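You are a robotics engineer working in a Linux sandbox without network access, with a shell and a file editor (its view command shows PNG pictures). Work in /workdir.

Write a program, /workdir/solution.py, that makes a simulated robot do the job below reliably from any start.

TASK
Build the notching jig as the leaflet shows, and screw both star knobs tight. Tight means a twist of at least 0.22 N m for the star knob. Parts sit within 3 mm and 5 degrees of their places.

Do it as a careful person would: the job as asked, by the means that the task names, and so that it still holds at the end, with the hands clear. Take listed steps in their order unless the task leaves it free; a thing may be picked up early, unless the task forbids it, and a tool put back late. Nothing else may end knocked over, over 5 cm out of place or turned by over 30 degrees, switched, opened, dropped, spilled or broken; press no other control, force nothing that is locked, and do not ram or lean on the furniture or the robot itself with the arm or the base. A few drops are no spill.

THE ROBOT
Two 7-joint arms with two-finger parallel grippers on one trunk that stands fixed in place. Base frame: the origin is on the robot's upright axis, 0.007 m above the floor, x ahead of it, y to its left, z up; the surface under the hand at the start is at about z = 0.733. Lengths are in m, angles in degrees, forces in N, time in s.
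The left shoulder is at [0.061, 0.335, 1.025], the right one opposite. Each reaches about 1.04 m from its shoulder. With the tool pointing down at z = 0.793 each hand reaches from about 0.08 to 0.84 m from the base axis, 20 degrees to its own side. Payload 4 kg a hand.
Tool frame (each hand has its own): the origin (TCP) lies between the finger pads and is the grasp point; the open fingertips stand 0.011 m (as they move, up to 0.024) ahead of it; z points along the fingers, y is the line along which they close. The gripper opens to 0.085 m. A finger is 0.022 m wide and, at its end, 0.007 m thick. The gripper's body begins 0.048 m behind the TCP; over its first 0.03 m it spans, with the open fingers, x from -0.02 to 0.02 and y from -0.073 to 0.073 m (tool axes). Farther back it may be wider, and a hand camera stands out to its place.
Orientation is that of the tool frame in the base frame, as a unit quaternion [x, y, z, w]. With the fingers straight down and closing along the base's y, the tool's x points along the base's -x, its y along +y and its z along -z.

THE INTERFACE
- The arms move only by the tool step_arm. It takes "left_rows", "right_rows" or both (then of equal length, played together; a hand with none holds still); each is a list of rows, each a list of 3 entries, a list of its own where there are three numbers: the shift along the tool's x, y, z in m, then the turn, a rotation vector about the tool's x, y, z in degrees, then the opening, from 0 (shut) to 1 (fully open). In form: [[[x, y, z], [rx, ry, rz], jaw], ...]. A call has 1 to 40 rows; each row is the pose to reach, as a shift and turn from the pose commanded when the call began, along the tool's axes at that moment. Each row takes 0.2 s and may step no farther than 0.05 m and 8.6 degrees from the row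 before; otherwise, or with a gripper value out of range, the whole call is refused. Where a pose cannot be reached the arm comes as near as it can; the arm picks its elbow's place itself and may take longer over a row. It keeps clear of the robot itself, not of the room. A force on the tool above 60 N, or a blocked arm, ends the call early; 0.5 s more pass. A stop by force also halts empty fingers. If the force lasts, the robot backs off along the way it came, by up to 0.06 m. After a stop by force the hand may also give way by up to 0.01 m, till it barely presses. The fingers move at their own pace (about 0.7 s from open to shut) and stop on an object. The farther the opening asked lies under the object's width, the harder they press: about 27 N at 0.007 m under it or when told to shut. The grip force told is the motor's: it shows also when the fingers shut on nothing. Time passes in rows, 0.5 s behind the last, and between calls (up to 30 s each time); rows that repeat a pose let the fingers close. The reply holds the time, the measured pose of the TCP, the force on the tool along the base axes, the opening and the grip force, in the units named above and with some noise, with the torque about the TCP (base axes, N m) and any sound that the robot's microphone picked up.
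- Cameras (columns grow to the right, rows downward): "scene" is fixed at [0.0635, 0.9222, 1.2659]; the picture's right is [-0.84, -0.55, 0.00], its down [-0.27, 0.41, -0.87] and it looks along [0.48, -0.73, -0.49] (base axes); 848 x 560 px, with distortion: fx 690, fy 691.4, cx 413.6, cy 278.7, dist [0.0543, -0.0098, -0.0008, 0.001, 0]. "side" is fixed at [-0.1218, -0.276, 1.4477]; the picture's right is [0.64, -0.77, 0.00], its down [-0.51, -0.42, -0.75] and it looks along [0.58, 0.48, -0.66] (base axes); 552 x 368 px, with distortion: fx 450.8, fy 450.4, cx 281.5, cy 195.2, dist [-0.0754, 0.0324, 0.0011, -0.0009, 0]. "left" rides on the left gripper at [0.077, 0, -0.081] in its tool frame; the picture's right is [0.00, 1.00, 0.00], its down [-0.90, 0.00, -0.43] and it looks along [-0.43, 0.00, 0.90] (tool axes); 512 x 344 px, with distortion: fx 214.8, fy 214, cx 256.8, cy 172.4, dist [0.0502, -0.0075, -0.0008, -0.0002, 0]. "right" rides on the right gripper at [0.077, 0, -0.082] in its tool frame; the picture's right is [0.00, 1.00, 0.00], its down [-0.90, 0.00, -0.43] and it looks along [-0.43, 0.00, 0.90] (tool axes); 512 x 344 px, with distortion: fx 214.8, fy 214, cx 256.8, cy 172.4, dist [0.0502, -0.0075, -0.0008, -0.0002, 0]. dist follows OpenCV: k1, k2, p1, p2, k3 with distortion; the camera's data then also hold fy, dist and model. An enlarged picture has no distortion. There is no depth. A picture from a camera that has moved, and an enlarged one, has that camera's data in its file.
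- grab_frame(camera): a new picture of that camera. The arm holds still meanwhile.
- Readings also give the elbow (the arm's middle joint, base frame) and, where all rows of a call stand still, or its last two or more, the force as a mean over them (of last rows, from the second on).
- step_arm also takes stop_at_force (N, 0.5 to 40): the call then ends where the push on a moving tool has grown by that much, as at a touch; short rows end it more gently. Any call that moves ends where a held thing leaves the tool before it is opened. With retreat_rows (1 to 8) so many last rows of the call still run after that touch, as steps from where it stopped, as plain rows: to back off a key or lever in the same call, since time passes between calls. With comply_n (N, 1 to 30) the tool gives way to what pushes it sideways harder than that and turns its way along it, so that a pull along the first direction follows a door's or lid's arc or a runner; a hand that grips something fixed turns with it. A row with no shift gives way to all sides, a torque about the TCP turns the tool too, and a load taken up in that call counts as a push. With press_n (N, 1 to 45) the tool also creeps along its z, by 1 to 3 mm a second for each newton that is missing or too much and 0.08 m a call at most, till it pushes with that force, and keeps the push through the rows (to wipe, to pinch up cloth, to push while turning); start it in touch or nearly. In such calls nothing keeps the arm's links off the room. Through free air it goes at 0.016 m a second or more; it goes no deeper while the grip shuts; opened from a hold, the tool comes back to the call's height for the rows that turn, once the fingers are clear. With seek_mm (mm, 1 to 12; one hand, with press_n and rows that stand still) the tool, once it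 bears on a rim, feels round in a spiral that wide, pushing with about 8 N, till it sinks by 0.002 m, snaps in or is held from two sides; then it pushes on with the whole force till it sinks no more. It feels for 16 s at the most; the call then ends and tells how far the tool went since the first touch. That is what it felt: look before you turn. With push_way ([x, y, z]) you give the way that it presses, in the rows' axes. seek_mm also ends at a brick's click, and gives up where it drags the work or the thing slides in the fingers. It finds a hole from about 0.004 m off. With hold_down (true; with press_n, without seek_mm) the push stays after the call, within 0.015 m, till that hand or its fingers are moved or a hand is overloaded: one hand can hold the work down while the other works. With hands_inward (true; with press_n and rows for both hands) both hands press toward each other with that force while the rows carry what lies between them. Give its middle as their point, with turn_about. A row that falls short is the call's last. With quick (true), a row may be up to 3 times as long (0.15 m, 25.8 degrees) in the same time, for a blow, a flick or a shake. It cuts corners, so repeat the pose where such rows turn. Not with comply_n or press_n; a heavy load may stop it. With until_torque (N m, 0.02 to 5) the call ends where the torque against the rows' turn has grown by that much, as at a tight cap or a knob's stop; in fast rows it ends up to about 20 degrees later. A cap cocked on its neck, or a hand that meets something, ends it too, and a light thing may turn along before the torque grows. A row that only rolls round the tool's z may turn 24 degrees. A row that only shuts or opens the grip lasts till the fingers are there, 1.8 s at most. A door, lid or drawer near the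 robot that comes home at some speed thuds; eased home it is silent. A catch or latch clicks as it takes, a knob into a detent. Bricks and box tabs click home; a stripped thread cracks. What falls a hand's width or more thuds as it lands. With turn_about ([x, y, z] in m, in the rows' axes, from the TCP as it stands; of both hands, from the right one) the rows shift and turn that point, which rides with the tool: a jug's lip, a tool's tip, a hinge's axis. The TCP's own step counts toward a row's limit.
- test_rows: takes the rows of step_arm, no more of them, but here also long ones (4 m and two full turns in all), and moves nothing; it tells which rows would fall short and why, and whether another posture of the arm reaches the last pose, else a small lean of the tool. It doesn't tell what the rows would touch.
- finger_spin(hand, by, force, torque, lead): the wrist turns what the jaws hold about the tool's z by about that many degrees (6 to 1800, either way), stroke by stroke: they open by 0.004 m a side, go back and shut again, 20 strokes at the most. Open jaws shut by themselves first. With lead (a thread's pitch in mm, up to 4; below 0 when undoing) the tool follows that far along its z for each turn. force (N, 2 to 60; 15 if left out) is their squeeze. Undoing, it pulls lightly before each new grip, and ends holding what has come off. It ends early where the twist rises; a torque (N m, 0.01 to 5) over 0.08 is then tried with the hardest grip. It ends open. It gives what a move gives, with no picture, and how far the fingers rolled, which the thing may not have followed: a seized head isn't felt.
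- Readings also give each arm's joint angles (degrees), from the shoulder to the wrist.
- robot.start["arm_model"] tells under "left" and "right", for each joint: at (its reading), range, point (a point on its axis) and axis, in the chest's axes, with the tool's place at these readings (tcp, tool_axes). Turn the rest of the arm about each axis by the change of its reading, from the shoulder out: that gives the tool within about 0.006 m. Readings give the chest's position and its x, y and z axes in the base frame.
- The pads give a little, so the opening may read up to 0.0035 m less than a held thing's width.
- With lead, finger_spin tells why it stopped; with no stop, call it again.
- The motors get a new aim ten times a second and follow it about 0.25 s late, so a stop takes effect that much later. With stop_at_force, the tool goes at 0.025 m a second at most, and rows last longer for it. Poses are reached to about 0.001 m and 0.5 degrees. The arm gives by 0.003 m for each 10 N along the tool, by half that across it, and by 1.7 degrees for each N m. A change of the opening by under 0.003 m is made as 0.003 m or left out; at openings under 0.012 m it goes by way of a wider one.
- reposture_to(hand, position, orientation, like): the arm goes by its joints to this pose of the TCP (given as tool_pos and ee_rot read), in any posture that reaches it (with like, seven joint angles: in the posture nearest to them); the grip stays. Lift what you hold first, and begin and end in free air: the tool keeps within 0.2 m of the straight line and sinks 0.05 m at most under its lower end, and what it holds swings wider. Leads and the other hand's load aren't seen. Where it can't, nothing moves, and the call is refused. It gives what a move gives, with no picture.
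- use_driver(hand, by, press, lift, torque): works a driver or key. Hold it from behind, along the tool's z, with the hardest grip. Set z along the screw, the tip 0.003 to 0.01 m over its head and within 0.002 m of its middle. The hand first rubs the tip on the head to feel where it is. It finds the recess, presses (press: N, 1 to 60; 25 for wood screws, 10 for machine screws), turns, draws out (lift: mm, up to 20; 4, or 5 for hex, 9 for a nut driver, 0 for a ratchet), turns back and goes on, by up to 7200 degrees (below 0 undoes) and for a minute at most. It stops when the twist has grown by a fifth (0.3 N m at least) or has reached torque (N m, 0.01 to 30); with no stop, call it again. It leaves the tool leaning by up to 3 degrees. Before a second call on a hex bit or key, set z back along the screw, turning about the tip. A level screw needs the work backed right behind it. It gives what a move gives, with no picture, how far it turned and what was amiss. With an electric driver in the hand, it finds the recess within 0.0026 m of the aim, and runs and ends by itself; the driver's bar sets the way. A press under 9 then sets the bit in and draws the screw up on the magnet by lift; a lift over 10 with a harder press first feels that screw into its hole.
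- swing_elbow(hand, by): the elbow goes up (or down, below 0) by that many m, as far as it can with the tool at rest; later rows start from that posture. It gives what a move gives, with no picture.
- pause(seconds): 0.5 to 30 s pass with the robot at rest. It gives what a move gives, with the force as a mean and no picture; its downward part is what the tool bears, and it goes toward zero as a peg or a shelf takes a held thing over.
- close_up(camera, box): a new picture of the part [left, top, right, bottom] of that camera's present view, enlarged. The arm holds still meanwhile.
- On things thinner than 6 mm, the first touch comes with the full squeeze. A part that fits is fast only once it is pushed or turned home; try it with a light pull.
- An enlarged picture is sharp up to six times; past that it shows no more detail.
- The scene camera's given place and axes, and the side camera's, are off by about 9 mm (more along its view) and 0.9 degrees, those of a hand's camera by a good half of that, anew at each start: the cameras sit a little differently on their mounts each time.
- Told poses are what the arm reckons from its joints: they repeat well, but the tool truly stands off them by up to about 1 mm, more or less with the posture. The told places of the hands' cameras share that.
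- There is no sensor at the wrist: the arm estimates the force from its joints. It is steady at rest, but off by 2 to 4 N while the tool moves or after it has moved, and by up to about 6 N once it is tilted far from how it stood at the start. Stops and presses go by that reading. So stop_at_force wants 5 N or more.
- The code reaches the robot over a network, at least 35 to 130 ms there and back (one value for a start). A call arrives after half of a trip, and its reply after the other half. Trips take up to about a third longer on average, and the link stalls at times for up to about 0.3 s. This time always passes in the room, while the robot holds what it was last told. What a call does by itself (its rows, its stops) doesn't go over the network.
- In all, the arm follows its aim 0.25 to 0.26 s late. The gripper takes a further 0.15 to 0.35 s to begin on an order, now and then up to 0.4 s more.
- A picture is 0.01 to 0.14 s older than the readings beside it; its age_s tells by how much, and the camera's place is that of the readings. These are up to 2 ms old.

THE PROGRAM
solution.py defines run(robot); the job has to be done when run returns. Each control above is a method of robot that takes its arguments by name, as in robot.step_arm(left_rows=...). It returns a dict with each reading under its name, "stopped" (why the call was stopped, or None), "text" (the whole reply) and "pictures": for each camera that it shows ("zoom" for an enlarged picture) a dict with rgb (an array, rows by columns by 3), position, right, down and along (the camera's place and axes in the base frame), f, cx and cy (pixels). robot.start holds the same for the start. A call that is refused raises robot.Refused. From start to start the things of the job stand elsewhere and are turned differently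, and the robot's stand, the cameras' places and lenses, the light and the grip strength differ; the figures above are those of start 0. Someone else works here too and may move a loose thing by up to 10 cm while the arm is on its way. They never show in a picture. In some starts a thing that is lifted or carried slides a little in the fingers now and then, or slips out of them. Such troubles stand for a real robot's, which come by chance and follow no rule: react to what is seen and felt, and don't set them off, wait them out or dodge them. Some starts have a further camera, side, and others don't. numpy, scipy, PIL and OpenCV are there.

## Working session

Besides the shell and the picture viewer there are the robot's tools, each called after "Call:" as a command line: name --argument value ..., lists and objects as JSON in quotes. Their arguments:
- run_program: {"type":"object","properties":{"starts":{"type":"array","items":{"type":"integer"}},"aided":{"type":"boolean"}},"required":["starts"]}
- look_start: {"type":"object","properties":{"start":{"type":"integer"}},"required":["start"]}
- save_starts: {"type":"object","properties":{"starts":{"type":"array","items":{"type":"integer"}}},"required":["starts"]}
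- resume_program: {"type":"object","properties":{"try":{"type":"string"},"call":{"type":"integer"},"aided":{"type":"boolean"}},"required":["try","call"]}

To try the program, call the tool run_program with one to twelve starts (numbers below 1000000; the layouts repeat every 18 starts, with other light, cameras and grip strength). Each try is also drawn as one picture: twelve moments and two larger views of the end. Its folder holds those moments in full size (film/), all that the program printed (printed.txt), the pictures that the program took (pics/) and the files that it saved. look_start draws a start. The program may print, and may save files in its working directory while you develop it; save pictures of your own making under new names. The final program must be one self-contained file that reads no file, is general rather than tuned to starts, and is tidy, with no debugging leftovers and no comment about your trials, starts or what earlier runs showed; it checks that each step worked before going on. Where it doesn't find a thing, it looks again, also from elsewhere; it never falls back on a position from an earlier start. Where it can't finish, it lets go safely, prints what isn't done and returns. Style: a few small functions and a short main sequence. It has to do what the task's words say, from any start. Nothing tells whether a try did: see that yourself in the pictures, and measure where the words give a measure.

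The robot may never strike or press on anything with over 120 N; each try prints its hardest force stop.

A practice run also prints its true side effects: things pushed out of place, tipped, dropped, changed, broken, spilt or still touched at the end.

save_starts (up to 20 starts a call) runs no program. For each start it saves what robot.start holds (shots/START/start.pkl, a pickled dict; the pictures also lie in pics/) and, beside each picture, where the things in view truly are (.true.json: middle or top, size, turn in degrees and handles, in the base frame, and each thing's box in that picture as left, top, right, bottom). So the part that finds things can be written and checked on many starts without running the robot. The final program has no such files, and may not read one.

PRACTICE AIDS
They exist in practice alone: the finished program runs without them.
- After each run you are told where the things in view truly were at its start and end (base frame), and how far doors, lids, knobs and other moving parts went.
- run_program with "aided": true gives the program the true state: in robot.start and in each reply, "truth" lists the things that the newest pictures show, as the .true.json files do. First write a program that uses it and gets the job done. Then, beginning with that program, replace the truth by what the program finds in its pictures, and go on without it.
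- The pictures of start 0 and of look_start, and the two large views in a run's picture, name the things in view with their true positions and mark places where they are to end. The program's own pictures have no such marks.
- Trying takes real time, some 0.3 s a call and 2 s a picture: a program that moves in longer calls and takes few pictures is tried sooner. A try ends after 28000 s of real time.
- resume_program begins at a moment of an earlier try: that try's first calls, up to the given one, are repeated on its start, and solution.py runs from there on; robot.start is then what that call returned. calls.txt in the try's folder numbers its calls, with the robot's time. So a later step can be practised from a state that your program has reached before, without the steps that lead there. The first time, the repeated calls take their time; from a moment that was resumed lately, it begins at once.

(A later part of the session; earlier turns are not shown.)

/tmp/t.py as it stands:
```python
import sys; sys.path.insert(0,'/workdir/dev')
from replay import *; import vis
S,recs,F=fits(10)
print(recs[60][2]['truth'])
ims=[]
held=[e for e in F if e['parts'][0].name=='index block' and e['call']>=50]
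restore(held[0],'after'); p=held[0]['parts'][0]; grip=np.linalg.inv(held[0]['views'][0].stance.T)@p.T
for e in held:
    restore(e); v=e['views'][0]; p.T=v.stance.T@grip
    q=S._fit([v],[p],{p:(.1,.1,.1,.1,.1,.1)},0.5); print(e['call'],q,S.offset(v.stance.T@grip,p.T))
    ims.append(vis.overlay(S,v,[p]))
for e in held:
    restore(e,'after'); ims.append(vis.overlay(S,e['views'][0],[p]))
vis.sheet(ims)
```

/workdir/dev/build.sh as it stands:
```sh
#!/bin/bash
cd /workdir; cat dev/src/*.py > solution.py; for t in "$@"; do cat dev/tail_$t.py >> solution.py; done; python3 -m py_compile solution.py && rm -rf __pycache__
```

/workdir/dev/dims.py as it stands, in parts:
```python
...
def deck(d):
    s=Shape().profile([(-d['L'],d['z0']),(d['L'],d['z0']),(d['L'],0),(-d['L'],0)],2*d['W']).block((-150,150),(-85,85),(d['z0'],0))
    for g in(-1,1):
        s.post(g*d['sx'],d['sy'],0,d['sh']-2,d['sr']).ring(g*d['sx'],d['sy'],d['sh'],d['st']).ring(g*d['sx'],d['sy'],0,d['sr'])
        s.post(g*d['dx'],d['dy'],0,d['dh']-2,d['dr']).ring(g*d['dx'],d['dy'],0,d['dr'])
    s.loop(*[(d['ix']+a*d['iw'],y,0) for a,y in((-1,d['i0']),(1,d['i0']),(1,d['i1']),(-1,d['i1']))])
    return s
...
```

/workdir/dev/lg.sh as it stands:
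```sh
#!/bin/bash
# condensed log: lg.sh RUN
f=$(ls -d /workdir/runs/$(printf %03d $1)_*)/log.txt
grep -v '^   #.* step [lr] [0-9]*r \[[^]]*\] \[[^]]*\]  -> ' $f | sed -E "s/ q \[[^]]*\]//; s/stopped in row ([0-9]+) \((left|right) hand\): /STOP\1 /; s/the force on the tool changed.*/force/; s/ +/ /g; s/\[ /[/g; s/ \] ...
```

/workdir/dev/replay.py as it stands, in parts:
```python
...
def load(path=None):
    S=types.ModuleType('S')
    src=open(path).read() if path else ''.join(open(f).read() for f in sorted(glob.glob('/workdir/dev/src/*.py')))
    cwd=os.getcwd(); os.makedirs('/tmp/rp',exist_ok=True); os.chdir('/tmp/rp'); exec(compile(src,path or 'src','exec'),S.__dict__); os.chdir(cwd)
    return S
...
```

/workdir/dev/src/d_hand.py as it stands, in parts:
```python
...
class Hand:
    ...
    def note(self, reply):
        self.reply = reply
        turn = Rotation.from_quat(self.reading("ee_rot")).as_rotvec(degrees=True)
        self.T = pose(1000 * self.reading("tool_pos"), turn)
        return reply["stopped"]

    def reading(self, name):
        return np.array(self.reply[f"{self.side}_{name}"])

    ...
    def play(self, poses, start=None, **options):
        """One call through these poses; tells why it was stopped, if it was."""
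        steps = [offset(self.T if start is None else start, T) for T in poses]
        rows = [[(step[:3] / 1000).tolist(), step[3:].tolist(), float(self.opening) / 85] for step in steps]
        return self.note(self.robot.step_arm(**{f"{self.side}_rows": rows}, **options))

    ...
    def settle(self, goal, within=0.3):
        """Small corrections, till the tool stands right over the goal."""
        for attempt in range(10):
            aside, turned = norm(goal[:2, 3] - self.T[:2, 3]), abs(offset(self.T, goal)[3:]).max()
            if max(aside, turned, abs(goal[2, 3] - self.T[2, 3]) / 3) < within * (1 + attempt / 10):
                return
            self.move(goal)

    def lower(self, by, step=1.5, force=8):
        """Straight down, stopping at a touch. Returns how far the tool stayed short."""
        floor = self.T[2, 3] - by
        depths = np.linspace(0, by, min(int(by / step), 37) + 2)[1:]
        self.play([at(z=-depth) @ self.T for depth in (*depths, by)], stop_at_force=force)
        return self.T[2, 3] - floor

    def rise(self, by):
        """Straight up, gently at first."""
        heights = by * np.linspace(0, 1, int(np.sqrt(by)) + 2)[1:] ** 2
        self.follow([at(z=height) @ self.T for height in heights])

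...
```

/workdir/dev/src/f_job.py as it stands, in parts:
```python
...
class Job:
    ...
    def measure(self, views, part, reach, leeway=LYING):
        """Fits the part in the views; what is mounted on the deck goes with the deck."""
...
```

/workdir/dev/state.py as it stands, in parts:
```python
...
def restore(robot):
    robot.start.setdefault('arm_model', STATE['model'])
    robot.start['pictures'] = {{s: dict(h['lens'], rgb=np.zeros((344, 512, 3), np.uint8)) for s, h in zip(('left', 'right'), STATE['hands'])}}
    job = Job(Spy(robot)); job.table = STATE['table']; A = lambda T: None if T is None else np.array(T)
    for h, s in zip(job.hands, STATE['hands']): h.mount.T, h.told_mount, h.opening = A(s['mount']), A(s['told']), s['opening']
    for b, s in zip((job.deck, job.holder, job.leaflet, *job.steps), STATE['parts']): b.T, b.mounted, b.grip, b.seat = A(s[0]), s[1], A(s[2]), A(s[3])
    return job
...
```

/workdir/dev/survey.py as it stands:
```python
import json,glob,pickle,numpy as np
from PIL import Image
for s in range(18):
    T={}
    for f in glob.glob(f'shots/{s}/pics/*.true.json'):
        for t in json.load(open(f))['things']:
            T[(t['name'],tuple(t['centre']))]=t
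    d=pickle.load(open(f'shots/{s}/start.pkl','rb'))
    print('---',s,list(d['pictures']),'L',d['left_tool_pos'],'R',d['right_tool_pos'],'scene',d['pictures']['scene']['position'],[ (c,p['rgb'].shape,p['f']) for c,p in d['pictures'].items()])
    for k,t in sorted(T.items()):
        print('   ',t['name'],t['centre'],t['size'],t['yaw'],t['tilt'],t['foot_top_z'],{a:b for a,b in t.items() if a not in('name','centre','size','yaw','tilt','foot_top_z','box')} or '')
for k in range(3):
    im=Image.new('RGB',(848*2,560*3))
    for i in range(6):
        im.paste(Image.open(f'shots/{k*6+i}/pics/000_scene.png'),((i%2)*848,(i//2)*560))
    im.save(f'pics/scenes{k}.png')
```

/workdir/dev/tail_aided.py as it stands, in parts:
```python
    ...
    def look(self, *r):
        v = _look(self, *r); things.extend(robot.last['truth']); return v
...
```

Call:
resume_program --try "013_start0" --call 166 --aided true

```text
start 0: the program ran to its end; ended at 535 s after 36 calls; force stops 0; side effects: none; picture: runs/014_start0/film.png
truly, at the start (base frame, m): jig deck middle [0.354, 0.213, 0.77], turned 75.0 degrees; low bridge middle [0.515, 0.539, 0.752], turned -180.0 degrees; dark index block middle [0.508, 0.151, 0.742], turned -172.0 degrees; notched fence middle [0.496, 0.426, 0.764], turned 6.0 degrees; stop block middle [0.562, 0.303, 0.757], turned -140.0 degrees; washer middle [0.553, -0.045, 0.759], turned -109.0 degrees; washer middle [0.535, -0.096, 0.759], turned -109.0 degrees; star knob middle [0.372, -0.166, 0.746], turned -116.0 degrees; star knob middle [0.555, 0.103, 0.746], turned -34.0 degrees; dark wedge middle [0.394, 0.671, 0.777], turned -96.0 degrees; dark wedge middle [0.4, 0.731, 0.777], turned -96.0 degrees; wedge holder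 middle [0.397, 0.701, 0.748], turned -96.0 degrees; washer holder middle [0.536, -0.094, 0.748], turned -109.0 degrees; leaflet middle [0.778, 0.223, 0.866], turned -92.0 degrees
truly, at the end (base frame, m): jig deck middle [0.385, 0.173, 0.77], turned 53.0 degrees; low bridge middle [0.515, 0.539, 0.752], turned -180.0 degrees; dark index block middle [0.378, 0.244, 0.756], turned 53.0 degrees; notched fence middle [0.339, 0.208, 0.784], turned 53.0 degrees; stop block middle [0.562, 0.303, 0.757], turned -140.0 degrees; washer middle [0.264, 0.108, 0.797], turned -90.0 degrees; washer middle [0.414, 0.308, 0.797], turned 42.0 degrees; star knob middle [0.263, 0.107, 0.811], turned -143.0 degrees; star knob middle [0.555, 0.103, 0.746], turned -34.0 degrees; washer holder middle [0.536, -0.094, 0.748], turned -109.0 degrees
over 25 335.8 [264.2 105.1 839.2] w 36.9 F [1.3 0.7 0.3] Tz -0.15 knob [0.264, 0.106, 0.823] -140.0 1 [0.81, 0.836] ([0.354, 0.212, 0.77], 75.0) ["left joints allow a turn about the tool's z of: [250.0, -230.0]"]
[   0.3    -1.25   29.37 -126.96 -126.93    0.37]
touch 26 337.9 [264.5 105.  834. ] w 36.9 F [ 2.2 -0.5  1.8] Tz -0.07 knob [0.264, 0.105, 0.818] -140.0 0 [0.806, 0.831] ([0.354, 0.212, 0.77], 75.0) ["left joints allow a turn about the tool's z of: [250.0, -230.0]", "stopped in row 7 (left hand): the force on the tool changed by as much as was asked; the commanded pose now lies on the row's line, as far along as the tool got"]
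spin 28 361.2 [264.5 104.2 832.4] w 54.5 F [2.2 0.6 0. ] Tz -0.06 knob [0.265, 0.104, 0.817] -141.0 0 [0.804, 0.829] ([0.354, 0.211, 0.77], 75.0) ['fingers rolled: 360.0', 'strokes: 3']
spin 30 423.0 [264.6 105.  830.3] w 54.5 F [ 2.   1.2 -0.2] Tz -0.14 knob [0.266, 0.106, 0.814] 168.0 0 [0.802, 0.827] ([0.356, 0.211, 0.77], 75.0) ['fingers rolled: 770.0', 'strokes: 5']
spin 32 484.7 [264.3 106.  828.9] w 54.5 F [ 3.6 -1.1 -0.1] Tz -0.14 knob [0.264, 0.106, 0.812] 168.0 0 [0.799, 0.824] ([0.355, 0.21, 0.77], 74.0) ['fingers rolled: 720.0', 'strokes: 5']
spin 34 534.3 [264.3 106.8 829.1] w 54.5 F [1.3 0.3 0.5] Tz -0.17 knob [0.263, 0.107, 0.811] -143.0 0 [0.798, 0.823] ([0.385, 0.173, 0.77], 53.0) ['fingers rolled: 271.0', 'strokes: 5', 'stopped: the twist at the wrist rose to the torque asked for']
```

```bash
cd /workdir && head -3 runs/014_start0/calls.txt | cut -c1-200; tail -13 runs/014_start0/calls.txt | cut -c1-150; dev/lg.sh 14 | head -30; ls runs/014_start0/pics | tail -14; python3 dev/survey.py | cut -c1-260; python3 - <<'EOF'
import pickle
s=pickle.load(open('/workdir/shots/0/start.pkl','rb')); print(s['arm_model']['left'])
EOF
```

```text
1 7.9 s reposture_to
2 15.4 s reposture_to
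3 17.6 s step_arm
190 334.6 s step_arm
191 335.8 s step_arm
192 337.9 s step_arm
193 338.0 s close_up
194 361.2 s finger_spin
195 361.3 s close_up
196 423.0 s finger_spin
197 423.1 s close_up
198 484.7 s finger_spin
199 484.8 s close_up
200 534.3 s finger_spin
201 534.4 s close_up
202 534.5 s close_up
PLAN [star knob] call 0
 plan 0.28 left [-0. 0. -28.62 0. 0. 90.] 37
PICK [left, star knob] call 0
 fit [star knob] 1 r4 q=0.95 [0.89 -0.75 -0.05 0.01 0. 0.16] @ [371.59 -165.12 732.95] -115.84
 fit [star knob] 1 r2 q=0.94 [-0.12 0.13 -0.06 0.01 -0. -0.33] @ [371.76 -165.07 732.89] -116.17
 #9 t=319.6 step l 12r [-0.02 0.2 32.09] [0. 0. 0.] {stop_at_force: 8} -> [371.9 -165.1 761.1] F [1.3, -0.6, -0.1] Tz -0.06 w 49.2 0.0 
 fit [star knob] 1 r2 q=0.91 [-1.26 0.12 -0. -0. -0. 0.01] @ [372.42 -163.99 732.89] -116.17
PRESENT [left, star knob] call 12
 agreement [star knob] 0.88
 fit [star knob] 1 r4 q=0.88 [-0. -0.18 0.04 -0.59 -0.07 -0.08] @ [265.42 106.16 841.33] -140.4
 fit [star knob] 1 r4 q=0.87 [-0.01 -0.13 3.06 -0.57 -0.08 -0.03] @ [265.43 106.13 841.35] -140.36
 fit [star knob] 1 r4 q=0.40 [-0.34 -1.01 7.49 -11.1 -0.1 0.02] @ [265.11 107.03 842.78] -140.3
 fit [deck] 2 r4 q=0.82 [-0.14 0.38 0.05 -0.01 0.01 -0.03] @ [353.21 211.61 732.59] 75.19
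 agreement [star knob] 0.85
 fit [star knob] 1 r4 q=0.88 [0.04 -0.25 -0.06 -0.5 -0.17 -0.08] @ [264.7 105.59 810.63] -141.46
 fit [star knob] 1 r4 q=0.86 [0.04 -0.26 2.85 -0.31 -0.16 -0.15] @ [264.67 105.62 810.54] -141.54
 fit [star knob] 1 r4 q=0.39 [-0.42 -1.4 7.15 -14.87 -0.32 -0.09] @ [264.3 106.82 811.84] -141.43
 fit [deck] 2 r2 q=0.75 [0.13 0.08 0.04 0. -0.01 0.05] @ [353.17 211.76 732.63] 75.24
 #26 t=337.9 step l 7r [0.09 -0.01 8.] [-0. 0. -0.] {stop_at_force: 8} -> [264.5 105. 834.] F [2.2, -0.5, 1.8] Tz -0.07 w 36.9 27.4 STOP7 force
 #28 t=361.2 fing l {by: 360, lead: 1.25, force: 15} -> [264.5 104.2 832.4] F [2.2, 0.6, 0.0] Tz -0.06 w 54.5 0.0 {fingers rolled: 360.0, strokes: 3}
 #30 t=423.0 fing l {by: 1080, lead: 1.25, force: 15, torque: 0.3} -> [264.6 105. 830.3] F [2.0, 1.2, -0.2] Tz -0.14 w 54.5 0.0 {fingers rolled: 770.0, strokes: 5}
 #32 t=484.7 fing l {by: 1080, lead: 1.25, force: 15, torque: 0.3} -> [264.3 106. 828.9] F [3.6, -1.1, -0.1] Tz -0.14 w 54.5 0.1 {fingers rolled: 720.0, strokes: 5}
 #34 t=534.3 fing l {by: 1080, lead: 1.25, force: 15, torque: 0.3} -> [264.3 106.8 829.1] F [1.3, 0.3, 0.5] Tz -0.17 w 54.5 0.0 the twist at the wrist rose to the torque 
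220_zoom.json
220_zoom.png
228_zoom.json
228_zoom.png
231_zoom.json
231_zoom.png
234_zoom.json
234_zoom.png
237_zoom.json
237_zoom.png
240_zoom.json
240_zoom.png
241_zoom.json
241_zoom.png
--- 0 ['scene', 'right', 'left', 'side'] L [0.572, 0.5024, 0.9979] R [0.3748, -0.0342, 1.0688] scene [0.0635 0.9222 1.2659] [('scene', (560, 848, 3), 690.0), ('right', (344, 512, 3), 214.8), ('left', (344, 512, 3), 214.8), ('side', (368, 552, 3), 450.8)]
    dark index block [0.508, 0.151, 0.742] [0.006, 0.04, 0.018] -172.0 0 [0.733, 0.751] 
    dark wedge [0.394, 0.671, 0.777] [0.018, 0.01, 0.072] -96.0 0 [0.741, 0.813] 
    dark wedge [0.4, 0.731, 0.777] [0.018, 0.01, 0.072] -96.0 0 [0.741, 0.813] 
    jig deck [0.354, 0.213, 0.77] [0.3, 0.17, 0.073] 75.0 0 [0.733, 0.806] 
    leaflet [0.778, 0.223, 0.866] [0.42, 0.193, 0.265] -92.0 0 [0.733, 0.999] 
    low bridge [0.515, 0.539, 0.752] [0.3, 0.018, 0.038] -180.0 0 [0.733, 0.771] 
    notched fence [0.496, 0.426, 0.764] [0.3, 0.02, 0.062] 6.0 0 [0.733, 0.795] 
    star knob [0.372, -0.166, 0.746] [0.037, 0.038, 0.025] -116.0 0 [0.733, 0.758] 
    star knob [0.555, 0.103, 0.746] [0.037, 0.038, 0.025] -34.0 0 [0.733, 0.758] 
    stop block [0.562, 0.303, 0.757] [0.041, 0.03, 0.048] -140.0 0 [0.733, 0.781] 
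    washer [0.535, -0.096, 0.759] [0.024, 0.024, 0.003] -109.0 0 [0.757, 0.76] 
    washer [0.553, -0.045, 0.759] [0.024, 0.024, 0.003] -109.0 0 [0.757, 0.76] 
    washer holder [0.536, -0.094, 0.748] [0.16, 0.08, 0.029] -109.0 0 [0.733, 0.762] 
    wedge holder [0.397, 0.701, 0.748] [0.12, 0.056, 0.03] -96.0 0 [0.733, 0.763] 
--- 1 ['scene', 'right', 'left', 'side'] L [0.4335, 0.1535, 1.0503] R [0.4614, -0.2866, 1.0802] scene [0.2309 0.8684 1.1351] [('scene', (560, 848, 3), 755.4), ('right', (344, 512, 3), 214.8), ('left', (344, 512, 3), 214.8), ('side', (368, 552, 3), 434.3)]
    dark index block [0.343, -0.231, 0.753] [0.006, 0.04, 0.018] 113.0 0 [0.744, 0.762] 
    jig deck [0.45, 0.132, 0.78] [0.3, 0.17, 0.073] -179.0 0 [0.744, 0.817] 
    low bridge [0.5, 0.368, 0.763] [0.3, 0.018, 0.038] -11.0 0 [0.744, 0.782] 
    notched fence [0.45, 0.288, 0.775] [0.3, 0.02, 0.062] -9.0 0 [0.744, 0.806] 
    star knob [0.342, -0.078, 0.756] [0.037, 0.038, 0.025] 60.0 0 [0.744, 0.769] 
    star knob [0.468, -0.044, 0.756] [0.037, 0.038, 0.025] -131.0 0 [0.744, 0.769] 
    stop block [0.541, 0.001, 0.768] [0.041, 0.03, 0.048] 167.0 0 [0.744, 0.792] 
    washer [0.609, -0.178, 0.769] [0.024, 0.024, 0.003] -121.0 0 [0.768, 0.771] 
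    washer [0.637, -0.132, 0.769] [0.024, 0.024, 0.003] -121.0 0 [0.768, 0.771] 
    washer holder [0.61, -0.176, 0.758] [0.16, 0.08, 0.029] -121.0 0 [0.744, 0.773] 
--- 2 ['scene', 'right', 'left', 'side'] L [0.49, 0.2353, 1.0044] R [0.4831, -0.2488, 1.0136] scene [0.3771 1.0478 1.1302] [('scene', (560, 848, 3), 744.6), ('right', (344, 512, 3), 214.8), ('left', (344, 512, 3), 214.8), ('side', (368, 552, 3), 478.1)]
    dark index block [0.475, -0.192, 0.759] [0.006, 0.04, 0.018] 6.0 0 [0.75, 0.768] 
    jig deck [0.635, 0.183, 0.786] [0.3, 0.17, 0.073] -147.0 0 [0.75, 0.823] 
    low bridge [0.634, 0.541, 0.769] [0.3, 0.018, 0.038] -166.0 0 [0.75, 0.788] 
    notched fence [0.658, 0.407, 0.781] [0.3, 0.02, 0.062] 1.0 0 [0.75, 0.812] 
    star knob [0.503, -0.128, 0.762] [0.037, 0.038, 0.025] 83.0 0 [0.75, 0.775] 
    star knob [0.602, -0.008, 0.762] [0.037, 0.038, 0.025] 165.0 0 [0.75, 0.775] 
    stop block [0.664, -0.136, 0.774] [0.041, 0.03, 0.048] -137.0 0 [0.75, 0.798] 
    washer [0.788, -0.054, 0.775] [0.024, 0.024, 0.003] -97.0 0 [0.774, 0.777] 
    washer [0.794, -0.001, 0.775] [0.024, 0.024, 0.003] -97.0 0 [0.774, 0.777] 
    washer holder [0.788, -0.052, 0.764] [0.16, 0.08, 0.029] -97.0 0 [0.75, 0.779] 
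--- 3 ['scene', 'right', 'left', 'side'] L [0.5168, 0.1669, 1.0337] R [0.4953, -0.2258, 1.062] scene [ 0.1875 -0.6136  1.1667] [('scene', (560, 848, 3), 715.2), ('right', (344, 512, 3), 214.8), ('left', (344, 512, 3), 214.8), ('side', (368, 552, 3), 443.5)]
    dark index block [0.492, 0.006, 0.74] [0.006, 0.04, 0.018] 26.0 0 [0.731, 0.749] 
    jig deck [0.581, 0.142, 0.767] [0.3, 0.17, 0.073] -174.0 0 [0.731, 0.804] 
    low bridge [0.612, 0.507, 0.75] [0.3, 0.018, 0.038] -178.0 0 [0.731, 0.769] 
    notched fence [0.782, 0.202, 0.762] [0.3, 0.02, 0.062] -90.0 0 [0.731, 0.793] 
    star knob [0.473, -0.169, 0.743] [0.037, 0.038, 0.025] -115.0 0 [0.731, 0.756] 
    star knob [0.771, -0.121, 0.743] [0.037, 0.038, 0.025] -45.0 0 [0.731, 0.756] 
    stop block [0.709, -0.047, 0.755] [0.041, 0.03, 0.048] -82.0 0 [0.731, 0.779] 
    washer [0.623, -0.115, 0.756] [0.024, 0.024, 0.003] -85.0 0 [0.755, 0.758] 
    washer [0.627, -0.169, 0.756] [0.024, 0.024, 0.003] -85.0 0 [0.755, 0.758] 
    washer holder [0.627, -0.167, 0.745] [0.16, 0.08, 0.029] -85.0 0 [0.731, 0.76] 
--- 4 ['scene', 'right', 'left', 'side'] L [0.4452, 0.1146, 1.0838] R [0.4801, -0.4032, 1.0165] scene [ 0.3493 -0.9119  1.1605] [('scene', (560, 848, 3), 755.4), ('right', (344, 512, 3), 214.8), ('left', (344, 512, 3), 214.8), ('side', (368, 552, 3), 429.0)]
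    dark index block [0.424, -0.177, 0.755] [0.006, 0.04, 0.018] -87.0 0 [0.746, 0.764] 
    jig deck [0.475, 0.055, 0.782] [0.3, 0.17, 0.073] -90.0 0 [0.746, 0.819] 
    leaflet [0.775, -0.057, 0.879] [0.42, 0.193, 0.265] -74.0 0 [0.746, 1.011] 
    low bridge [0.607, 0.413, 0.765] [0.3, 0.018, 0.038] 175.0 0 [0.746, 0.784] 
    notched fence [0.506, 0.258, 0.777] [0.3, 0.02, 0.062] 179.0 0 [0.746, 0.808] 
    star knob [0.336, -0.239, 0.758] [0.037, 0.038, 0.025] -128.0 0 [0.746, 0.771] 
    star knob [0.619, -0.332, 0.758] [0.037, 0.038, 0.025] 76.0 0 [0.746, 0.771] 
    stop block [0.333, -0.029, 0.77] [0.041, 0.03, 0.048] -69.0 0 [0.746, 0.794] 
    washer [0.505, -0.241, 0.771] [0.024, 0.024, 0.003] -92.0 0 [0.77, 0.773] 
    washer [0.507, -0.187, 0.771] [0.024, 0.024, 0.003] -92.0 0 [0.77, 0.773] 
    washer holder [0.505, -0.239, 0.76] [0.16, 0.08, 0.029] -92.0 0 [0.746, 0.775] 
--- 5 ['scene', 'right', 'left', 'side'] L [0.5116, 0.1823, 0.9913] R [0.4981, -0.2186, 1.0084] scene [0.1056 0.8981 1.1908] [('scene', (560, 848, 3), 714.0), ('right', (344, 512, 3), 214.8), ('left', (344, 512, 3), 214.8), ('side', (368, 552, 3), 469.7)]
    dark index block [0.537, -0.044, 0.751] [0.006, 0.04, 0.018] 24.0 0 [0.742, 0.76] 
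    jig deck [0.673, 0.183, 0.778] [0.3, 0.17, 0.073] -105.0 0 [0.742, 0.815] 
    low bridge [0.618, 0.527, 0.761] [0.3, 0.018, 0.038] -162.0 0 [0.742, 0.78] 
    notched fence [0.669, 0.392, 0.773] [0.3, 0.02, 0.062] 3.0 0 [0.742, 0.804] 
    star knob [0.48, 0.261, 0.754] [0.037, 0.038, 0.025] -19.0 0 [0.742, 0.767] 
    star knob [0.549, -0.137, 0.754] [0.037, 0.038, 0.025] -81.0 0 [0.742, 0.767] 
    stop block [0.564, -0.223, 0.766] [0.041, 0.03, 0.048] -139.0 0 [0.742, 0.79] 
    washer [0.767, -0.1, 0.767] [0.024, 0.024, 0.003] -97.0 0 [0.766, 0.769] 
    washer [0.774, -0.047, 0.767] [0.024, 0.024, 0.003] -97.0 0 [0.766, 0.769] 
    washer holder [0.768, -0.098, 0.756] [0.16, 0.08, 0.029] -97.0 0 [0.742, 0.771] 
--- 6 ['scene', 'right', 'left', 'side'] L [0.4471, 0.3093, 1.0336] R [0.4559, -0.0626, 0.992] scene [-0.0604  1.0614  1.159 ] [('scene', (560, 848, 3), 717.3), ('right', (344, 512, 3), 214.8), ('left', (344, 512, 3), 214.8), ('side', (368, 552, 3), 478.1)]
    dark index block [0.238, 0.235, 0.741] [0.006, 0.04, 0.018] 120.0 0 [0.732, 0.75] 
    jig deck [0.414, 0.248, 0.769] [0.3, 0.17, 0.073] -86.0 0 [0.732, 0.805] 
    leaflet [0.758, 0.288, 0.865] [0.42, 0.193, 0.265] -84.0 0 [0.732, 0.998] 
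    low bridge [0.457, 0.623, 0.751] [0.3, 0.018, 0.038] 7.0 0 [0.732, 0.77] 
    notched fence [0.367, 0.494, 0.763] [0.3, 0.02, 0.062] 21.0 0 [0.732, 0.794] 
    star knob [0.366, 0.028, 0.745] [0.037, 0.038, 0.025] 48.0 0 [0.732, 0.757] 
    star knob [0.387, -0.045, 0.745] [0.037, 0.038, 0.025] -44.0 0 [0.732, 0.757] 
    stop block [0.457, -0.029, 0.756] [0.041, 0.03, 0.048] -154.0 0 [0.732, 0.78] 
    washer [0.547, 0.037, 0.758] [0.024, 0.024, 0.003] -67.0 0 [0.756, 0.759] 
    washer [0.568, -0.013, 0.758] [0.024, 0.024, 0.003] -67.0 0 [0.756, 0.759] 
    washer holder [0.567, -0.011, 0.747] [0.16, 0.08, 0.029] -67.0 0 [0.732, 0.761] 
--- 7 ['scene', 'right', 'left', 'side'] L [0.4798, 0.2562, 1.071] R [0.4458, -0.112, 1.0493] scene [ 0.0801 -1.0287  1.126 ] [('scene', (560, 848, 3), 755.4), ('right', (344, 512, 3), 214.8), ('left', (344, 512, 3), 214.8), ('side', (368, 552, 3), 430.6)]
    dark index block [0.343, -0.044, 0.741] [0.006, 0.04, 0.018] -169.0 0 [0.732, 0.75] 
    jig deck [0.389, 0.217, 0.768] [0.3, 0.17, 0.073] 180.0 0 [0.732, 0.805] 
    leaflet [0.767, 0.123, 0.865] [0.42, 0.193, 0.265] -86.0 0 [0.732, 0.997] 
    low bridge [0.383, 0.526, 0.751] [0.3, 0.018, 0.038] -160.0 0 [0.732, 0.77] 
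    notched fence [0.433, 0.363, 0.763] [0.3, 0.02, 0.062] 10.0 0 [0.732, 0.794] 
    star knob [0.288, -0.03, 0.744] [0.037, 0.038, 0.025] -163.0 0 [0.732, 0.757] 
    star knob [0.409, 0.031, 0.744] [0.037, 0.038, 0.025] -88.0 0 [0.732, 0.757] 
    stop block [0.317, -0.163, 0.756] [0.041, 0.03, 0.048] -123.0 0 [0.732, 0.78] 
    washer [0.543, -0.021, 0.757] [0.024, 0.024, 0.003] -113.0 0 [0.756, 0.759] 
    washer [0.563, 0.028, 0.757] [0.024, 0.024, 0.003] -113.0 0 [0.756, 0.759] 
    washer holder [0.543, -0.02, 0.746] [0.16, 0.08, 0.029] -113.0 0 [0.732, 0.761] 
--- 8 ['scene', 'right', 'left', 'side'] L [0.4543, 0.0702, 1.0727] R [0.5089, -0.366, 1.0383] scene [ 0.2342 -0.7472  1.2679] [('scene', (560, 848, 3), 747.3), ('right', (344, 512, 3), 214.8), ('left', (344, 512, 3), 214.8), ('side', (368, 552, 3), 403.7)]
    dark index block [0.375, -0.027, 0.753] [0.006, 0.04, 0.018] 69.0 0 [0.744, 0.762] 
    jig deck [0.425, 0.105, 0.781] [0.3, 0.17, 0.073] -174.0 0 [0.744, 0.817] 
    low bridge [0.502, 0.452, 0.763] [0.3, 0.018, 0.038] -12.0 0 [0.744, 0.782] 
    notched fence [0.485, 0.278, 0.775] [0.3, 0.02, 0.062] -9.0 0 [0.744, 0.806] 
    star knob [0.393, -0.126, 0.757] [0.037, 0.038, 0.025] 143.0 0 [0.744, 0.769] 
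    star knob [0.556, -0.255, 0.757] [0.037, 0.038, 0.025] -62.0 0 [0.744, 0.769] 
    stop block [0.393, -0.237, 0.768] [0.041, 0.03, 0.048] 125.0 0 [0.744, 0.792] 
    washer [0.511, -0.084, 0.77] [0.024, 0.024, 0.003] -53.0 0 [0.768, 0.771] 
    washer [0.544, -0.127, 0.77] [0.024, 0.024, 0.003] -53.0 0 [0.768, 0.771] 
    washer holder [0.543, -0.126, 0.759] [0.16, 0.08, 0.029] -53.0 0 [0.744, 0.773] 
--- 9 ['scene', 'right', 'left', 'side'] L [0.3757, 0.0193, 1.029] R [0.46, -0.3708, 1.0805] scene [0.1053 0.838  1.1324] [('scene', (560, 848, 3), 755.4), ('right', (344, 512, 3), 214.8), ('left', (344, 512, 3), 214.8), ('side', (368, 552, 3), 441.4)]
    dark index block [0.305, -0.291, 0.752] [0.006, 0.04, 0.018] -34.0 0 [0.743, 0.761] 
    jig deck [0.404, 0.029, 0.779] [0.3, 0.17, 0.073] 4.0 0 [0.743, 0.816] 
    leaflet [0.743, -0.018, 0.875] [0.42, 0.193, 0.265] -95.0 0 [0.743, 1.008] 
    low bridge [0.472, 0.373, 0.762] [0.3, 0.018, 0.038] 4.0 0 [0.743, 0.781] 
    notched fence [0.465, 0.23, 0.774] [0.3, 0.02, 0.062] 16.0 0 [0.743, 0.805] 
    star knob [0.359, -0.232, 0.755] [0.037, 0.038, 0.025] -55.0 0 [0.743, 0.768] 
    star knob [0.566, -0.307, 0.755] [0.037, 0.038, 0.025] -97.0 0 [0.743, 0.768] 
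    stop block [0.345, -0.132, 0.767] [0.041, 0.03, 0.048] -93.0 0 [0.743, 0.791] 
    washer [0.53, -0.177, 0.768] [0.024, 0.024, 0.003] -96.0 0 [0.767, 0.77] 
    washer [0.536, -0.123, 0.768] [0.024, 0.024, 0.003] -96.0 0 [0.767, 0.77] 
    washer holder [0.53, -0.175, 0.757] [0.16, 0.08, 0.029] -96.0 0 [0.743, 0.772] 
--- 10 ['scene', 'right', 'left', 'side'] L [0.4376, 0.3227, 1.0598] R [0.3764, -0.0003, 1.0852] scene [ 0.2591 -0.5307  1.1865] [('scene', (560, 848, 3), 749.2), ('right', (344, 512, 3), 214.8), ('left', (344, 512, 3), 214.8), ('side', (368, 552, 3), 478.1)]
    dark index block [0.414, 0.078, 0.751] [0.006, 0.04, 0.018] 92.0 0 [0.742, 0.76] 
    jig deck [0.48, 0.294, 0.779] [0.3, 0.17, 0.073] -83.0 0 [0.742, 0.815] 
    leaflet [0.81, 0.302, 0.875] [0.42, 0.193, 0.265] -84.0 0 [0.742, 1.008] 
    low bridge [0.513, 0.583, 0.761] [0.3, 0.018, 0.038] 29.0 0 [0.742, 0.78] 
    notched fence [0.325, 0.393, 0.773] [0.3, 0.02, 0.062] -85.0 0 [0.742, 0.804] 
    star knob [0.49, -0.088, 0.755] [0.037, 0.038, 0.025] -155.0 0 [0.742, 0.767] 
    star knob [0.653, 0.189, 0.755] [0.037, 0.038, 0.025] 21.0 0 [0.742, 0.767] 
    stop block [0.64, 0.253, 0.766] [0.041, 0.03, 0.048] 131.0 0 [0.742, 0.79] 
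    washer [0.592, 0.079, 0.768] [0.024, 0.024, 0.003] -79.0 0 [0.766, 0.769] 
    washer [0.603, 0.026, 0.768] [0.024, 0.024, 0.003] -79.0 0 [0.766, 0.769] 
    washer holder [0.602, 0.028, 0.757] [0.16, 0.08, 0.029] -79.0 0 [0.742, 0.771] 
--- 11 ['scene', 'right', 'left', 'side'] L [0.4769, 0.2613, 1.007] R [0.4435, -0.121, 1.0907] scene [ 0.145  -0.597   1.1307] [('scene', (560, 848, 3), 755.4), ('right', (344, 512, 3), 214.8), ('left', (344, 512, 3), 214.8), ('side', (368, 552, 3), 393.2)]
    dark index block [0.368, -0.059, 0.752] [0.006, 0.04, 0.018] 9.0 0 [0.743, 0.761] 
    jig deck [0.408, 0.181, 0.779] [0.3, 0.17, 0.073] 94.0 0 [0.743, 0.816] 
    leaflet [0.735, 0.142, 0.875] [0.42, 0.193, 0.265] -84.0 0 [0.743, 1.008] 
    low bridge [0.37, 0.462, 0.762] [0.3, 0.018, 0.038] -176.0 0 [0.743, 0.781] 
    notched fence [0.353, 0.363, 0.774] [0.3, 0.02, 0.062] 7.0 0 [0.743, 0.805] 
    star knob [0.292, 0.003, 0.755] [0.037, 0.038, 0.025] -163.0 0 [0.743, 0.768] 
    star knob [0.425, -0.067, 0.755] [0.037, 0.038, 0.025] 72.0 0 [0.743, 0.768] 
    stop block [0.566, 0.273, 0.767] [0.041, 0.03, 0.048] -142.0 0 [0.743, 0.791] 
    washer [0.549, -0.106, 0.768] [0.024, 0.024, 0.003] -92.0 0 [0.767, 0.77] 
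    washer [0.55, -0.052, 0.768] [0.024, 0.024, 0.003] -92.0 0 [0.767, 0.77] 
    washer holder [0.549, -0.104, 0.757] [0.16, 0.08, 0.029] -92.0 0 [0.743, 0.772] 
--- 12 ['scene', 'right', 'left', 'side'] L [0.4738, 0.2659, 1.0382] R [0.5078, -0.1943, 1.0539] scene [0.0435 0.9867 1.2034] [('scene', (560, 848, 3), 755.4), ('right', (344, 512, 3), 214.8), ('left', (344, 512, 3), 214.8), ('side', (368, 552, 3), 383.8)]
    dark index block [0.599, 0.02, 0.752] [0.006, 0.04, 0.018] -27.0 0 [0.743, 0.761] 
    jig deck [0.454, 0.189, 0.779] [0.3, 0.17, 0.073] 27.0 0 [0.743, 0.816] 
    leaflet [0.785, 0.084, 0.876] [0.42, 0.193, 0.265] -83.0 0 [0.743, 1.008] 
    low bridge [0.531, 0.498, 0.762] [0.3, 0.018, 0.038] -15.0 0 [0.743, 0.781] 
    notched fence [0.385, 0.369, 0.774] [0.3, 0.02, 0.062] -176.0 0 [0.743, 0.805] 
    star knob [0.369, -0.112, 0.755] [0.037, 0.038, 0.025] 142.0 0 [0.743, 0.768] 
    star knob [0.386, -0.041, 0.755] [0.037, 0.038, 0.025] 4.0 0 [0.743, 0.768] 
    stop block [0.343, -0.195, 0.767] [0.041, 0.03, 0.048] 179.0 0 [0.743, 0.791] 
    washer [0.524, -0.035, 0.768] [0.024, 0.024, 0.003] -87.0 0 [0.767, 0.77] 
    washer [0.526, -0.089, 0.768] [0.024, 0.024, 0.003] -87.0 0 [0.767, 0.77] 
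    washer holder [0.526, -0.087, 0.757] [0.16, 0.08, 0.029] -87.0 0 [0.743, 0.772] 
--- 13 ['scene', 'right', 'left', 'side'] L [0.5162, 0.1712, 1.0164] R [0.4338, -0.3276, 1.073] scene [0.1079 0.8497 1.0752] [('scene', (560, 848, 3), 755.4), ('right', (344, 512, 3), 214.8), ('left', (344, 512, 3), 214.8), ('side', (368, 552, 3), 474.2)]
    dark index block [0.616, 0.002, 0.744] [0.006, 0.04, 0.018] 89.0 0 [0.735, 0.753] 
    dark wedge [0.395, 0.506, 0.779] [0.018, 0.01, 0.072] -92.0 0 [0.743, 0.815] 
    jig deck [0.472, 0.043, 0.771] [0.3, 0.17, 0.073] -92.0 0 [0.735, 0.808] 
    leaflet [0.795, 0.026, 0.867] [0.42, 0.193, 0.265] -87.0 0 [0.735, 1.0] 
    low bridge [0.532, 0.363, 0.754] [0.3, 0.018, 0.038] -2.0 0 [0.735, 0.773] 
    notched fence [0.437, 0.265, 0.766] [0.3, 0.02, 0.062] 168.0 0 [0.735, 0.797] 
    star knob [0.324, 0.139, 0.747] [0.037, 0.038, 0.025] -61.0 0 [0.735, 0.76] 
    star knob [0.412, -0.224, 0.747] [0.037, 0.038, 0.025] -108.0 0 [0.735, 0.76] 
    stop block [0.341, -0.104, 0.759] [0.041, 0.03, 0.048] 28.0 0 [0.735, 0.783] 
    washer [0.498, -0.206, 0.76] [0.024, 0.024, 0.003] -89.0 0 [0.759, 0.762] 
    washer [0.499, -0.26, 0.76] [0.024, 0.024, 0.003] -89.0 0 [0.759, 0.762] 
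    washer holder [0.499, -0.258, 0.749] [0.16, 0.08, 0.029] -89.0 0 [0.735, 0.764] 
--- 14 ['scene', 'right', 'left', 'side'] L [0.5149, 0.1732, 0.9988] R [0.4852, -0.2453, 1.0499] scene [ 0.2239 -0.6774  1.236 ] [('scene', (560, 848, 3), 755.4), ('right', (344, 512, 3), 214.8), ('left', (344, 512, 3), 214.8), ('side', (368, 552, 3), 413.4)]
    dark index block [0.316, -0.088, 0.745] [0.006, 0.04, 0.018] 161.0 0 [0.736, 0.754] 
    dark wedge [0.457, 0.544, 0.78] [0.018, 0.01, 0.072] -96.0 0 [0.744, 0.816] 
    jig deck [0.545, 0.065, 0.772] [0.3, 0.17, 0.073] 175.0 0 [0.736, 0.809] 
    leaflet [0.849, 0.026, 0.868] [0.42, 0.193, 0.265] -96.0 0 [0.736, 1.001] 
    low bridge [0.521, 0.386, 0.755] [0.3, 0.018, 0.038] 157.0 0 [0.736, 0.774] 
    notched fence [0.53, 0.252, 0.767] [0.3, 0.02, 0.062] 170.0 0 [0.736, 0.798] 
    star knob [0.336, 0.117, 0.748] [0.037, 0.038, 0.025] -20.0 0 [0.736, 0.761] 
    star knob [0.53, -0.139, 0.748] [0.037, 0.038, 0.025] 64.0 0 [0.736, 0.761] 
    stop block [0.428, -0.111, 0.76] [0.041, 0.03, 0.048] 109.0 0 [0.736, 0.784] 
    washer [0.623, -0.216, 0.761] [0.024, 0.024, 0.003] -91.0 0 [0.76, 0.763] 
    washer [0.624, -0.162, 0.761] [0.024, 0.024, 0.003] -91.0 0 [0.76, 0.763] 
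    washer holder [0.623, -0.214, 0.75] [0.16, 0.08, 0.029] -91.0 0 [0.736, 0.765] 
--- 15 ['scene', 'right', 'left', 'side'] L [0.4227, 0.1816, 1.0785] R [0.4066, -0.2157, 1.0937] scene [0.08   0.948  1.1807] [('scene', (560, 848, 3), 690.4), ('right', (344, 512, 3), 214.8), ('left', (344, 512, 3), 214.8), ('side', (368, 552, 3), 478.1)]
    dark index block [0.699, -0.096, 0.751] [0.006, 0.04, 0.018] -46.0 0 [0.742, 0.76] 
    jig deck [0.37, 0.169, 0.779] [0.3, 0.17, 0.073] -93.0 0 [0.742, 0.815] 
    leaflet [0.767, 0.18, 0.875] [0.42, 0.193, 0.265] -90.0 0 [0.742, 1.008] 
    low bridge [0.47, 0.528, 0.761] [0.3, 0.018, 0.038] 1.0 0 [0.742, 0.78] 
    notched fence [0.518, 0.281, 0.773] [0.3, 0.02, 0.062] 91.0 0 [0.742, 0.804] 
    star knob [0.299, -0.095, 0.755] [0.037, 0.038, 0.025] 38.0 0 [0.742, 0.767] 
    star knob [0.379, -0.15, 0.755] [0.037, 0.038, 0.025] -11.0 0 [0.742, 0.767] 
    stop block [0.554, -0.014, 0.766] [0.041, 0.03, 0.048] -3.0 0 [0.742, 0.79] 
    washer [0.504, -0.16, 0.768] [0.024, 0.024, 0.003] -100.0 0 [0.766, 0.769] 
    washer [0.514, -0.106, 0.768] [0.024, 0.024, 0.003] -100.0 0 [0.766, 0.769] 
    washer holder [0.505, -0.158, 0.757] [0.16, 0.08, 0.029] -100.0 0 [0.742, 0.771] 
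--- 16 ['scene', 'right', 'left', 'side'] L [0.5078, 0.1945, 1.0437] R [0.4171, -0.1924, 1.0819] scene [0.7226 0.9763 1.1696] [('scene', (560, 848, 3), 694.8), ('right', (344, 512, 3), 214.8), ('left', (344, 512, 3), 214.8), ('side', (368, 552, 3), 478.1)]
    dark index block [0.398, -0.135, 0.757] [0.006, 0.04, 0.018] 69.0 0 [0.748, 0.766] 
    jig deck [0.657, 0.198, 0.785] [0.3, 0.17, 0.073] 9.0 0 [0.748, 0.821] 
    low bridge [0.873, 0.397, 0.767] [0.3, 0.018, 0.038] -41.0 0 [0.748, 0.786] 
    notched fence [0.776, 0.376, 0.779] [0.3, 0.02, 0.062] -42.0 0 [0.748, 0.81] 
    star knob [0.377, -0.015, 0.761] [0.037, 0.038, 0.025] 76.0 0 [0.748, 0.773] 
    star knob [0.502, 0.016, 0.761] [0.037, 0.038, 0.025] 39.0 0 [0.748, 0.773] 
    stop block [0.432, -0.071, 0.772] [0.041, 0.03, 0.048] 168.0 0 [0.748, 0.796] 
    washer [0.602, -0.135, 0.774] [0.024, 0.024, 0.003] -127.0 0 [0.772, 0.775] 
    washer [0.635, -0.092, 0.774] [0.024, 0.024, 0.003] -127.0 0 [0.772, 0.775] 
    washer holder [0.604, -0.134, 0.763] [0.16, 0.08, 0.029] -127.0 0 [0.748, 0.777] 
--- 17 ['scene', 'right', 'left', 'side'] L [0.5126, 0.3608, 1.0192] R [0.4422, -0.1246, 1.086] scene [ 0.1614 -0.5806  1.1625] [('scene', (560, 848, 3), 750.8), ('right', (344, 512, 3), 214.8), ('left', (344, 512, 3), 214.8), ('side', (368, 552, 3), 352.5)]
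    dark index block [0.61, 0.188, 0.75] [0.006, 0.04, 0.018] 33.0 0 [0.741, 0.759] 
    jig deck [0.379, 0.261, 0.778] [0.3, 0.17, 0.073] 101.0 0 [0.741, 0.814] 
    leaflet [0.759, 0.407, 0.874] [0.42, 0.193, 0.265] -82.0 0 [0.741, 1.007] 
    low bridge [0.412, 0.566, 0.76] [0.3, 0.018, 0.038] -171.0 0 [0.741, 0.779] 
    notched fence [0.463, 0.482, 0.772] [0.3, 0.02, 0.062] 2.0 0 [0.741, 0.803] 
    star knob [0.354, 0.042, 0.754] [0.037, 0.038, 0.025] -131.0 0 [0.741, 0.766] 
    star knob [0.43, 0.0, 0.754] [0.037, 0.038, 0.025] 140.0 0 [0.741, 0.766] 
    stop block [0.405, -0.094, 0.765] [0.041, 0.03, 0.048] 79.0 0 [0.741, 0.789] 
    washer [0.585, -0.058, 0.767] [0.024, 0.024, 0.003] -100.0 0 [0.765, 0.768] 
    washer [0.595, -0.005, 0.767] [0.024, 0.024, 0.003] -100.0 0 [0.765, 0.768] 
    washer holder [0.586, -0.056, 0.756] [0.16, 0.08, 0.029] -100.0 0 [0.741, 0.77] 
{'at': [7.06, 39.61, 51.24, 70.05, -30.05, 83.54, -139.51], 'range': [[-175.0, 175.0], [-126.0, 126.0], [-175.0, 175.0], [2.0, 145.0], [-175.0, 175.0], [-117.0, 117.0], [-175.0, 175.0]], 'point': [[0.06, 0.33, -0.1284], [0.0607, 0.3353, 0.0], [0.1946, 0.3252, 0.1621], [0.331, 0.3043, 0.321], [0.4919, 0.4343, 0.2944], [0.572, 0.5025, 0.2825], [0.5722, 0.5023, 0.115]], 'axis': [[0.0, 0.0, -1.0], [0.1229, 0.9924, 0.0], [0.6328, -0.0784, 0.7704], [-0.5192, 0.6951, 0.4972], [0.7559, 0.645, -0.1124], [-0.6492, 0.7606, -0.0005], [0.0004, -0.0003, -1.0]], 'slides': [False, False, False, False, False, False, False], 'tcp': [0.5723, 0.5022, -0.027], 'tool_axes': [[-1.0, 0.0002, -0.0004], [0.0002, 1.0, -0.0003], [0.0004, -0.0003, -1.0]]}
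```

```bash
cd /workdir && python3 dev/state.py 14 25 >/dev/null; cat > dev/tail_x.py <<'EOF'
def run(robot):
    job = restore(robot); part = job.knobs[0]; hand = job.hands[0]
    def near(name):
        return min((t for t in hand.reply['truth'] if t['name'] == name), key=lambda t: norm(np.array(t['centre']) * 1000 - hand.T[:3, 3]))
    def tell(tag):
        r = hand.reply; k = near('star knob'); d = near('jig deck')
        print(tag, job.robot.n, r['time'], hand.T[:3, 3], 'F', r.get('left_mean force', r['left_force']), 'Tz', hand.reading('torque')[2], 'knob', k['centre'], k['yaw'], k['tilt'], 'washer', near('washer')['centre'], d['yaw'], (r['stopped'] or '')[25:60])
    def twist(by, **o):
        n = int(abs(by) / 20) + 1
        rows = [[[0, 0, 0], [0, 0, by * k / n], 0.0] for k in [*range(1, n + 1), n, n]]
        hand.note(job.robot.step_arm(left_rows=rows, turn_about=(part.grip[:3, 3] / 1000).tolist(), **o))
    home = hand.T
    for off, by in ((0, 0), (0, 30), (0, 72), (0, 144), (1, 144), (2, 144), (3, 144)):
        v = hand.look(None); job.measure(v, job.deck, 3)
        goal = home.copy(); goal[:2, 3] += (job.deck.T @ part.seat)[:2, 3] - (home @ part.grip)[:2, 3] + (off, 0)
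        hand.settle(goal); print('----', off, by, hand.T[:3, 3] - goal[:3, 3])
        hand.lower(9); tell('touch')
        if by: twist(by, press_n=5)
        else: hand.play([hand.T] * 5, press_n=5)
        tell('turned')
        hand.rise(4); tell('lifted'); hand.lower(4)
        if by: twist(-by - 20)
        hand.rise(4); tell('undone')
EOF
dev/build.sh log state x
```

```text
(no output)
```

Call:
resume_program --try "014_start0" --call 191 --aided true

```text
start 0: the program ran to its end; ended at 461 s after 76 calls; force stops 0; side effects: index knob0 is still touched; picture: runs/015_start0/film.png
truly, at the start (base frame, m): jig deck middle [0.354, 0.213, 0.77], turned 75.0 degrees; low bridge middle [0.515, 0.539, 0.752], turned -180.0 degrees; dark index block middle [0.508, 0.151, 0.742], turned -172.0 degrees; notched fence middle [0.496, 0.426, 0.764], turned 6.0 degrees; stop block middle [0.562, 0.303, 0.757], turned -140.0 degrees; washer middle [0.553, -0.045, 0.759], turned -109.0 degrees; washer middle [0.535, -0.096, 0.759], turned -109.0 degrees; star knob middle [0.372, -0.166, 0.746], turned -116.0 degrees; star knob middle [0.555, 0.103, 0.746], turned -34.0 degrees; dark wedge middle [0.394, 0.671, 0.777], turned -96.0 degrees; dark wedge middle [0.4, 0.731, 0.777], turned -96.0 degrees; wedge holder middle [0.397, 0.701, 0.748], turned -96.0 degrees; washer holder middle [0.536, -0.094, 0.748], turned -109.0 degrees; leaflet middle [0.778, 0.223, 0.866], turned -92.0 degrees
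truly, at the end (base frame, m): jig deck middle [0.356, 0.213, 0.77], turned 75.0 degrees; low bridge middle [0.515, 0.539, 0.752], turned -180.0 degrees; dark index block middle [0.323, 0.275, 0.756], turned 75.0 degrees; notched fence middle [0.3, 0.228, 0.784], turned 75.0 degrees; stop block middle [0.562, 0.303, 0.757], turned -140.0 degrees; washer middle [0.268, 0.107, 0.797], turned -77.0 degrees; washer middle [0.332, 0.349, 0.797], turned 63.0 degrees; star knob middle [0.27, 0.105, 0.82], turned -121.0 degrees; star knob middle [0.555, 0.103, 0.746], turned -34.0 degrees; washer holder middle [0.536, -0.094, 0.748], turned -109.0 degrees
8] Tz -0.08 knob [0.264, 0.105, 0.822] -121.0 0 washer [0.265, 0.106, 0.797] 75.0 
---- 0 144 [-0.52  0.11  0.1 ]
touch 33 382.6 [262.8 104.6 833.9] F [0.1, 0.4, 1.2] Tz 0.0 knob [0.263, 0.105, 0.818] -141.0 0 washer [0.264, 0.106, 0.797] 75.0 nd): the force on the tool changed 
turned 34 387.3 [264.1 107.3 833. ] F [-1.15, 0.68, 4.08] Tz -0.11 knob [0.264, 0.108, 0.818] 75.0 0 washer [0.264, 0.106, 0.797] 75.0 
lifted 35 388.9 [265.4 107.2 834.3] F [3.01, -0.13, -4.58] Tz -0.21 knob [0.266, 0.108, 0.819] 75.0 0 washer [0.265, 0.106, 0.798] 75.0 
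undone 38 395.2 [264.2 104.7 834.8] F [3.37, -1.98, -2.31] Tz -0.16 knob [0.264, 0.105, 0.819] -121.0 1 washer [0.265, 0.106, 0.797] 75.0 
---- 1 144 [0.31 0.14 0.3 ]
touch 42 400.0 [264.4 105.2 833.8] F [1.7, 2.3, 0.6] Tz -0.05 knob [0.264, 0.106, 0.818] -141.0 0 washer [0.266, 0.106, 0.797] 75.0 nd): the force on the tool changed 
turned 43 404.7 [265.6 107.5 833.4] F [-2.62, -0.78, 4.91] Tz -0.1 knob [0.266, 0.108, 0.818] 75.0 0 washer [0.266, 0.106, 0.797] 75.0 
lifted 44 406.3 [266.3 107.2 834.4] F [1.06, 0.49, -4.95] Tz -0.13 knob [0.266, 0.108, 0.818] 75.0 0 washer [0.266, 0.106, 0.798] 75.0 
undone 47 412.8 [264.7 105.1 837.5] F [2.06, 0.63, -0.3] Tz -0.08 knob [0.264, 0.106, 0.822] -121.0 0 washer [0.266, 0.107, 0.797] 75.0 
---- 2 144 [0.5 0.2 0. ]
touch 59 427.2 [266.6 106.1 833.7] F [2.3, 0.7, 1.4] Tz -0.04 knob [0.266, 0.107, 0.818] -140.0 0 washer [0.267, 0.107, 0.797] 75.0 nd): the force on the tool changed 
turned 60 432.0 [267.7 108.4 833.1] F [0.55, 1.55, 5.28] Tz -0.1 knob [0.268, 0.109, 0.818] 76.0 0 washer [0.267, 0.107, 0.797] 75.0 
lifted 61 433.6 [268.3 108.  833.8] F [1.71, 1.35, -5.7] Tz -0.05 knob [0.269, 0.108, 0.818] 76.0 0 washer [0.268, 0.107, 0.797] 75.0 
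undone 64 439.8 [267.4 105.1 834.6] F [1.57, -0.37, 0.46] Tz -0.13 knob [0.267, 0.105, 0.819] -121.0 1 washer [0.268, 0.106, 0.797] 75.0 
---- 3 144 [ 0.23 -0.22  0.5 ]
touch 71 448.3 [270.2 104.5 834.5] F [3.3, 0.1, 0.8] Tz -0.11 knob [0.27, 0.105, 0.819] -141.0 0 washer [0.268, 0.107, 0.797] 75.0 nd): the force on the tool changed 
turned 72 453.1 [272.6 106.5 834.2] F [0.55, 0.54, 4.15] Tz -0.13 knob [0.272, 0.107, 0.819] 75.0 2 washer [0.268, 0.107, 0.797] 75.0 
lifted 73 454.6 [272.1 107.3 835. ] F [0.59, -0.4, 0.07] Tz -0.11 knob [0.272, 0.108, 0.82] 75.0 2 washer [0.268, 0.107, 0.797] 75.0 
undone 76 460.9 [270.2 104.6 835.4] F [2.35, 0.53, -0.94] Tz -0.04 knob [0.27, 0.105, 0.82] -121.0 1 washer [0.268, 0.107, 0.797] 75.0
```

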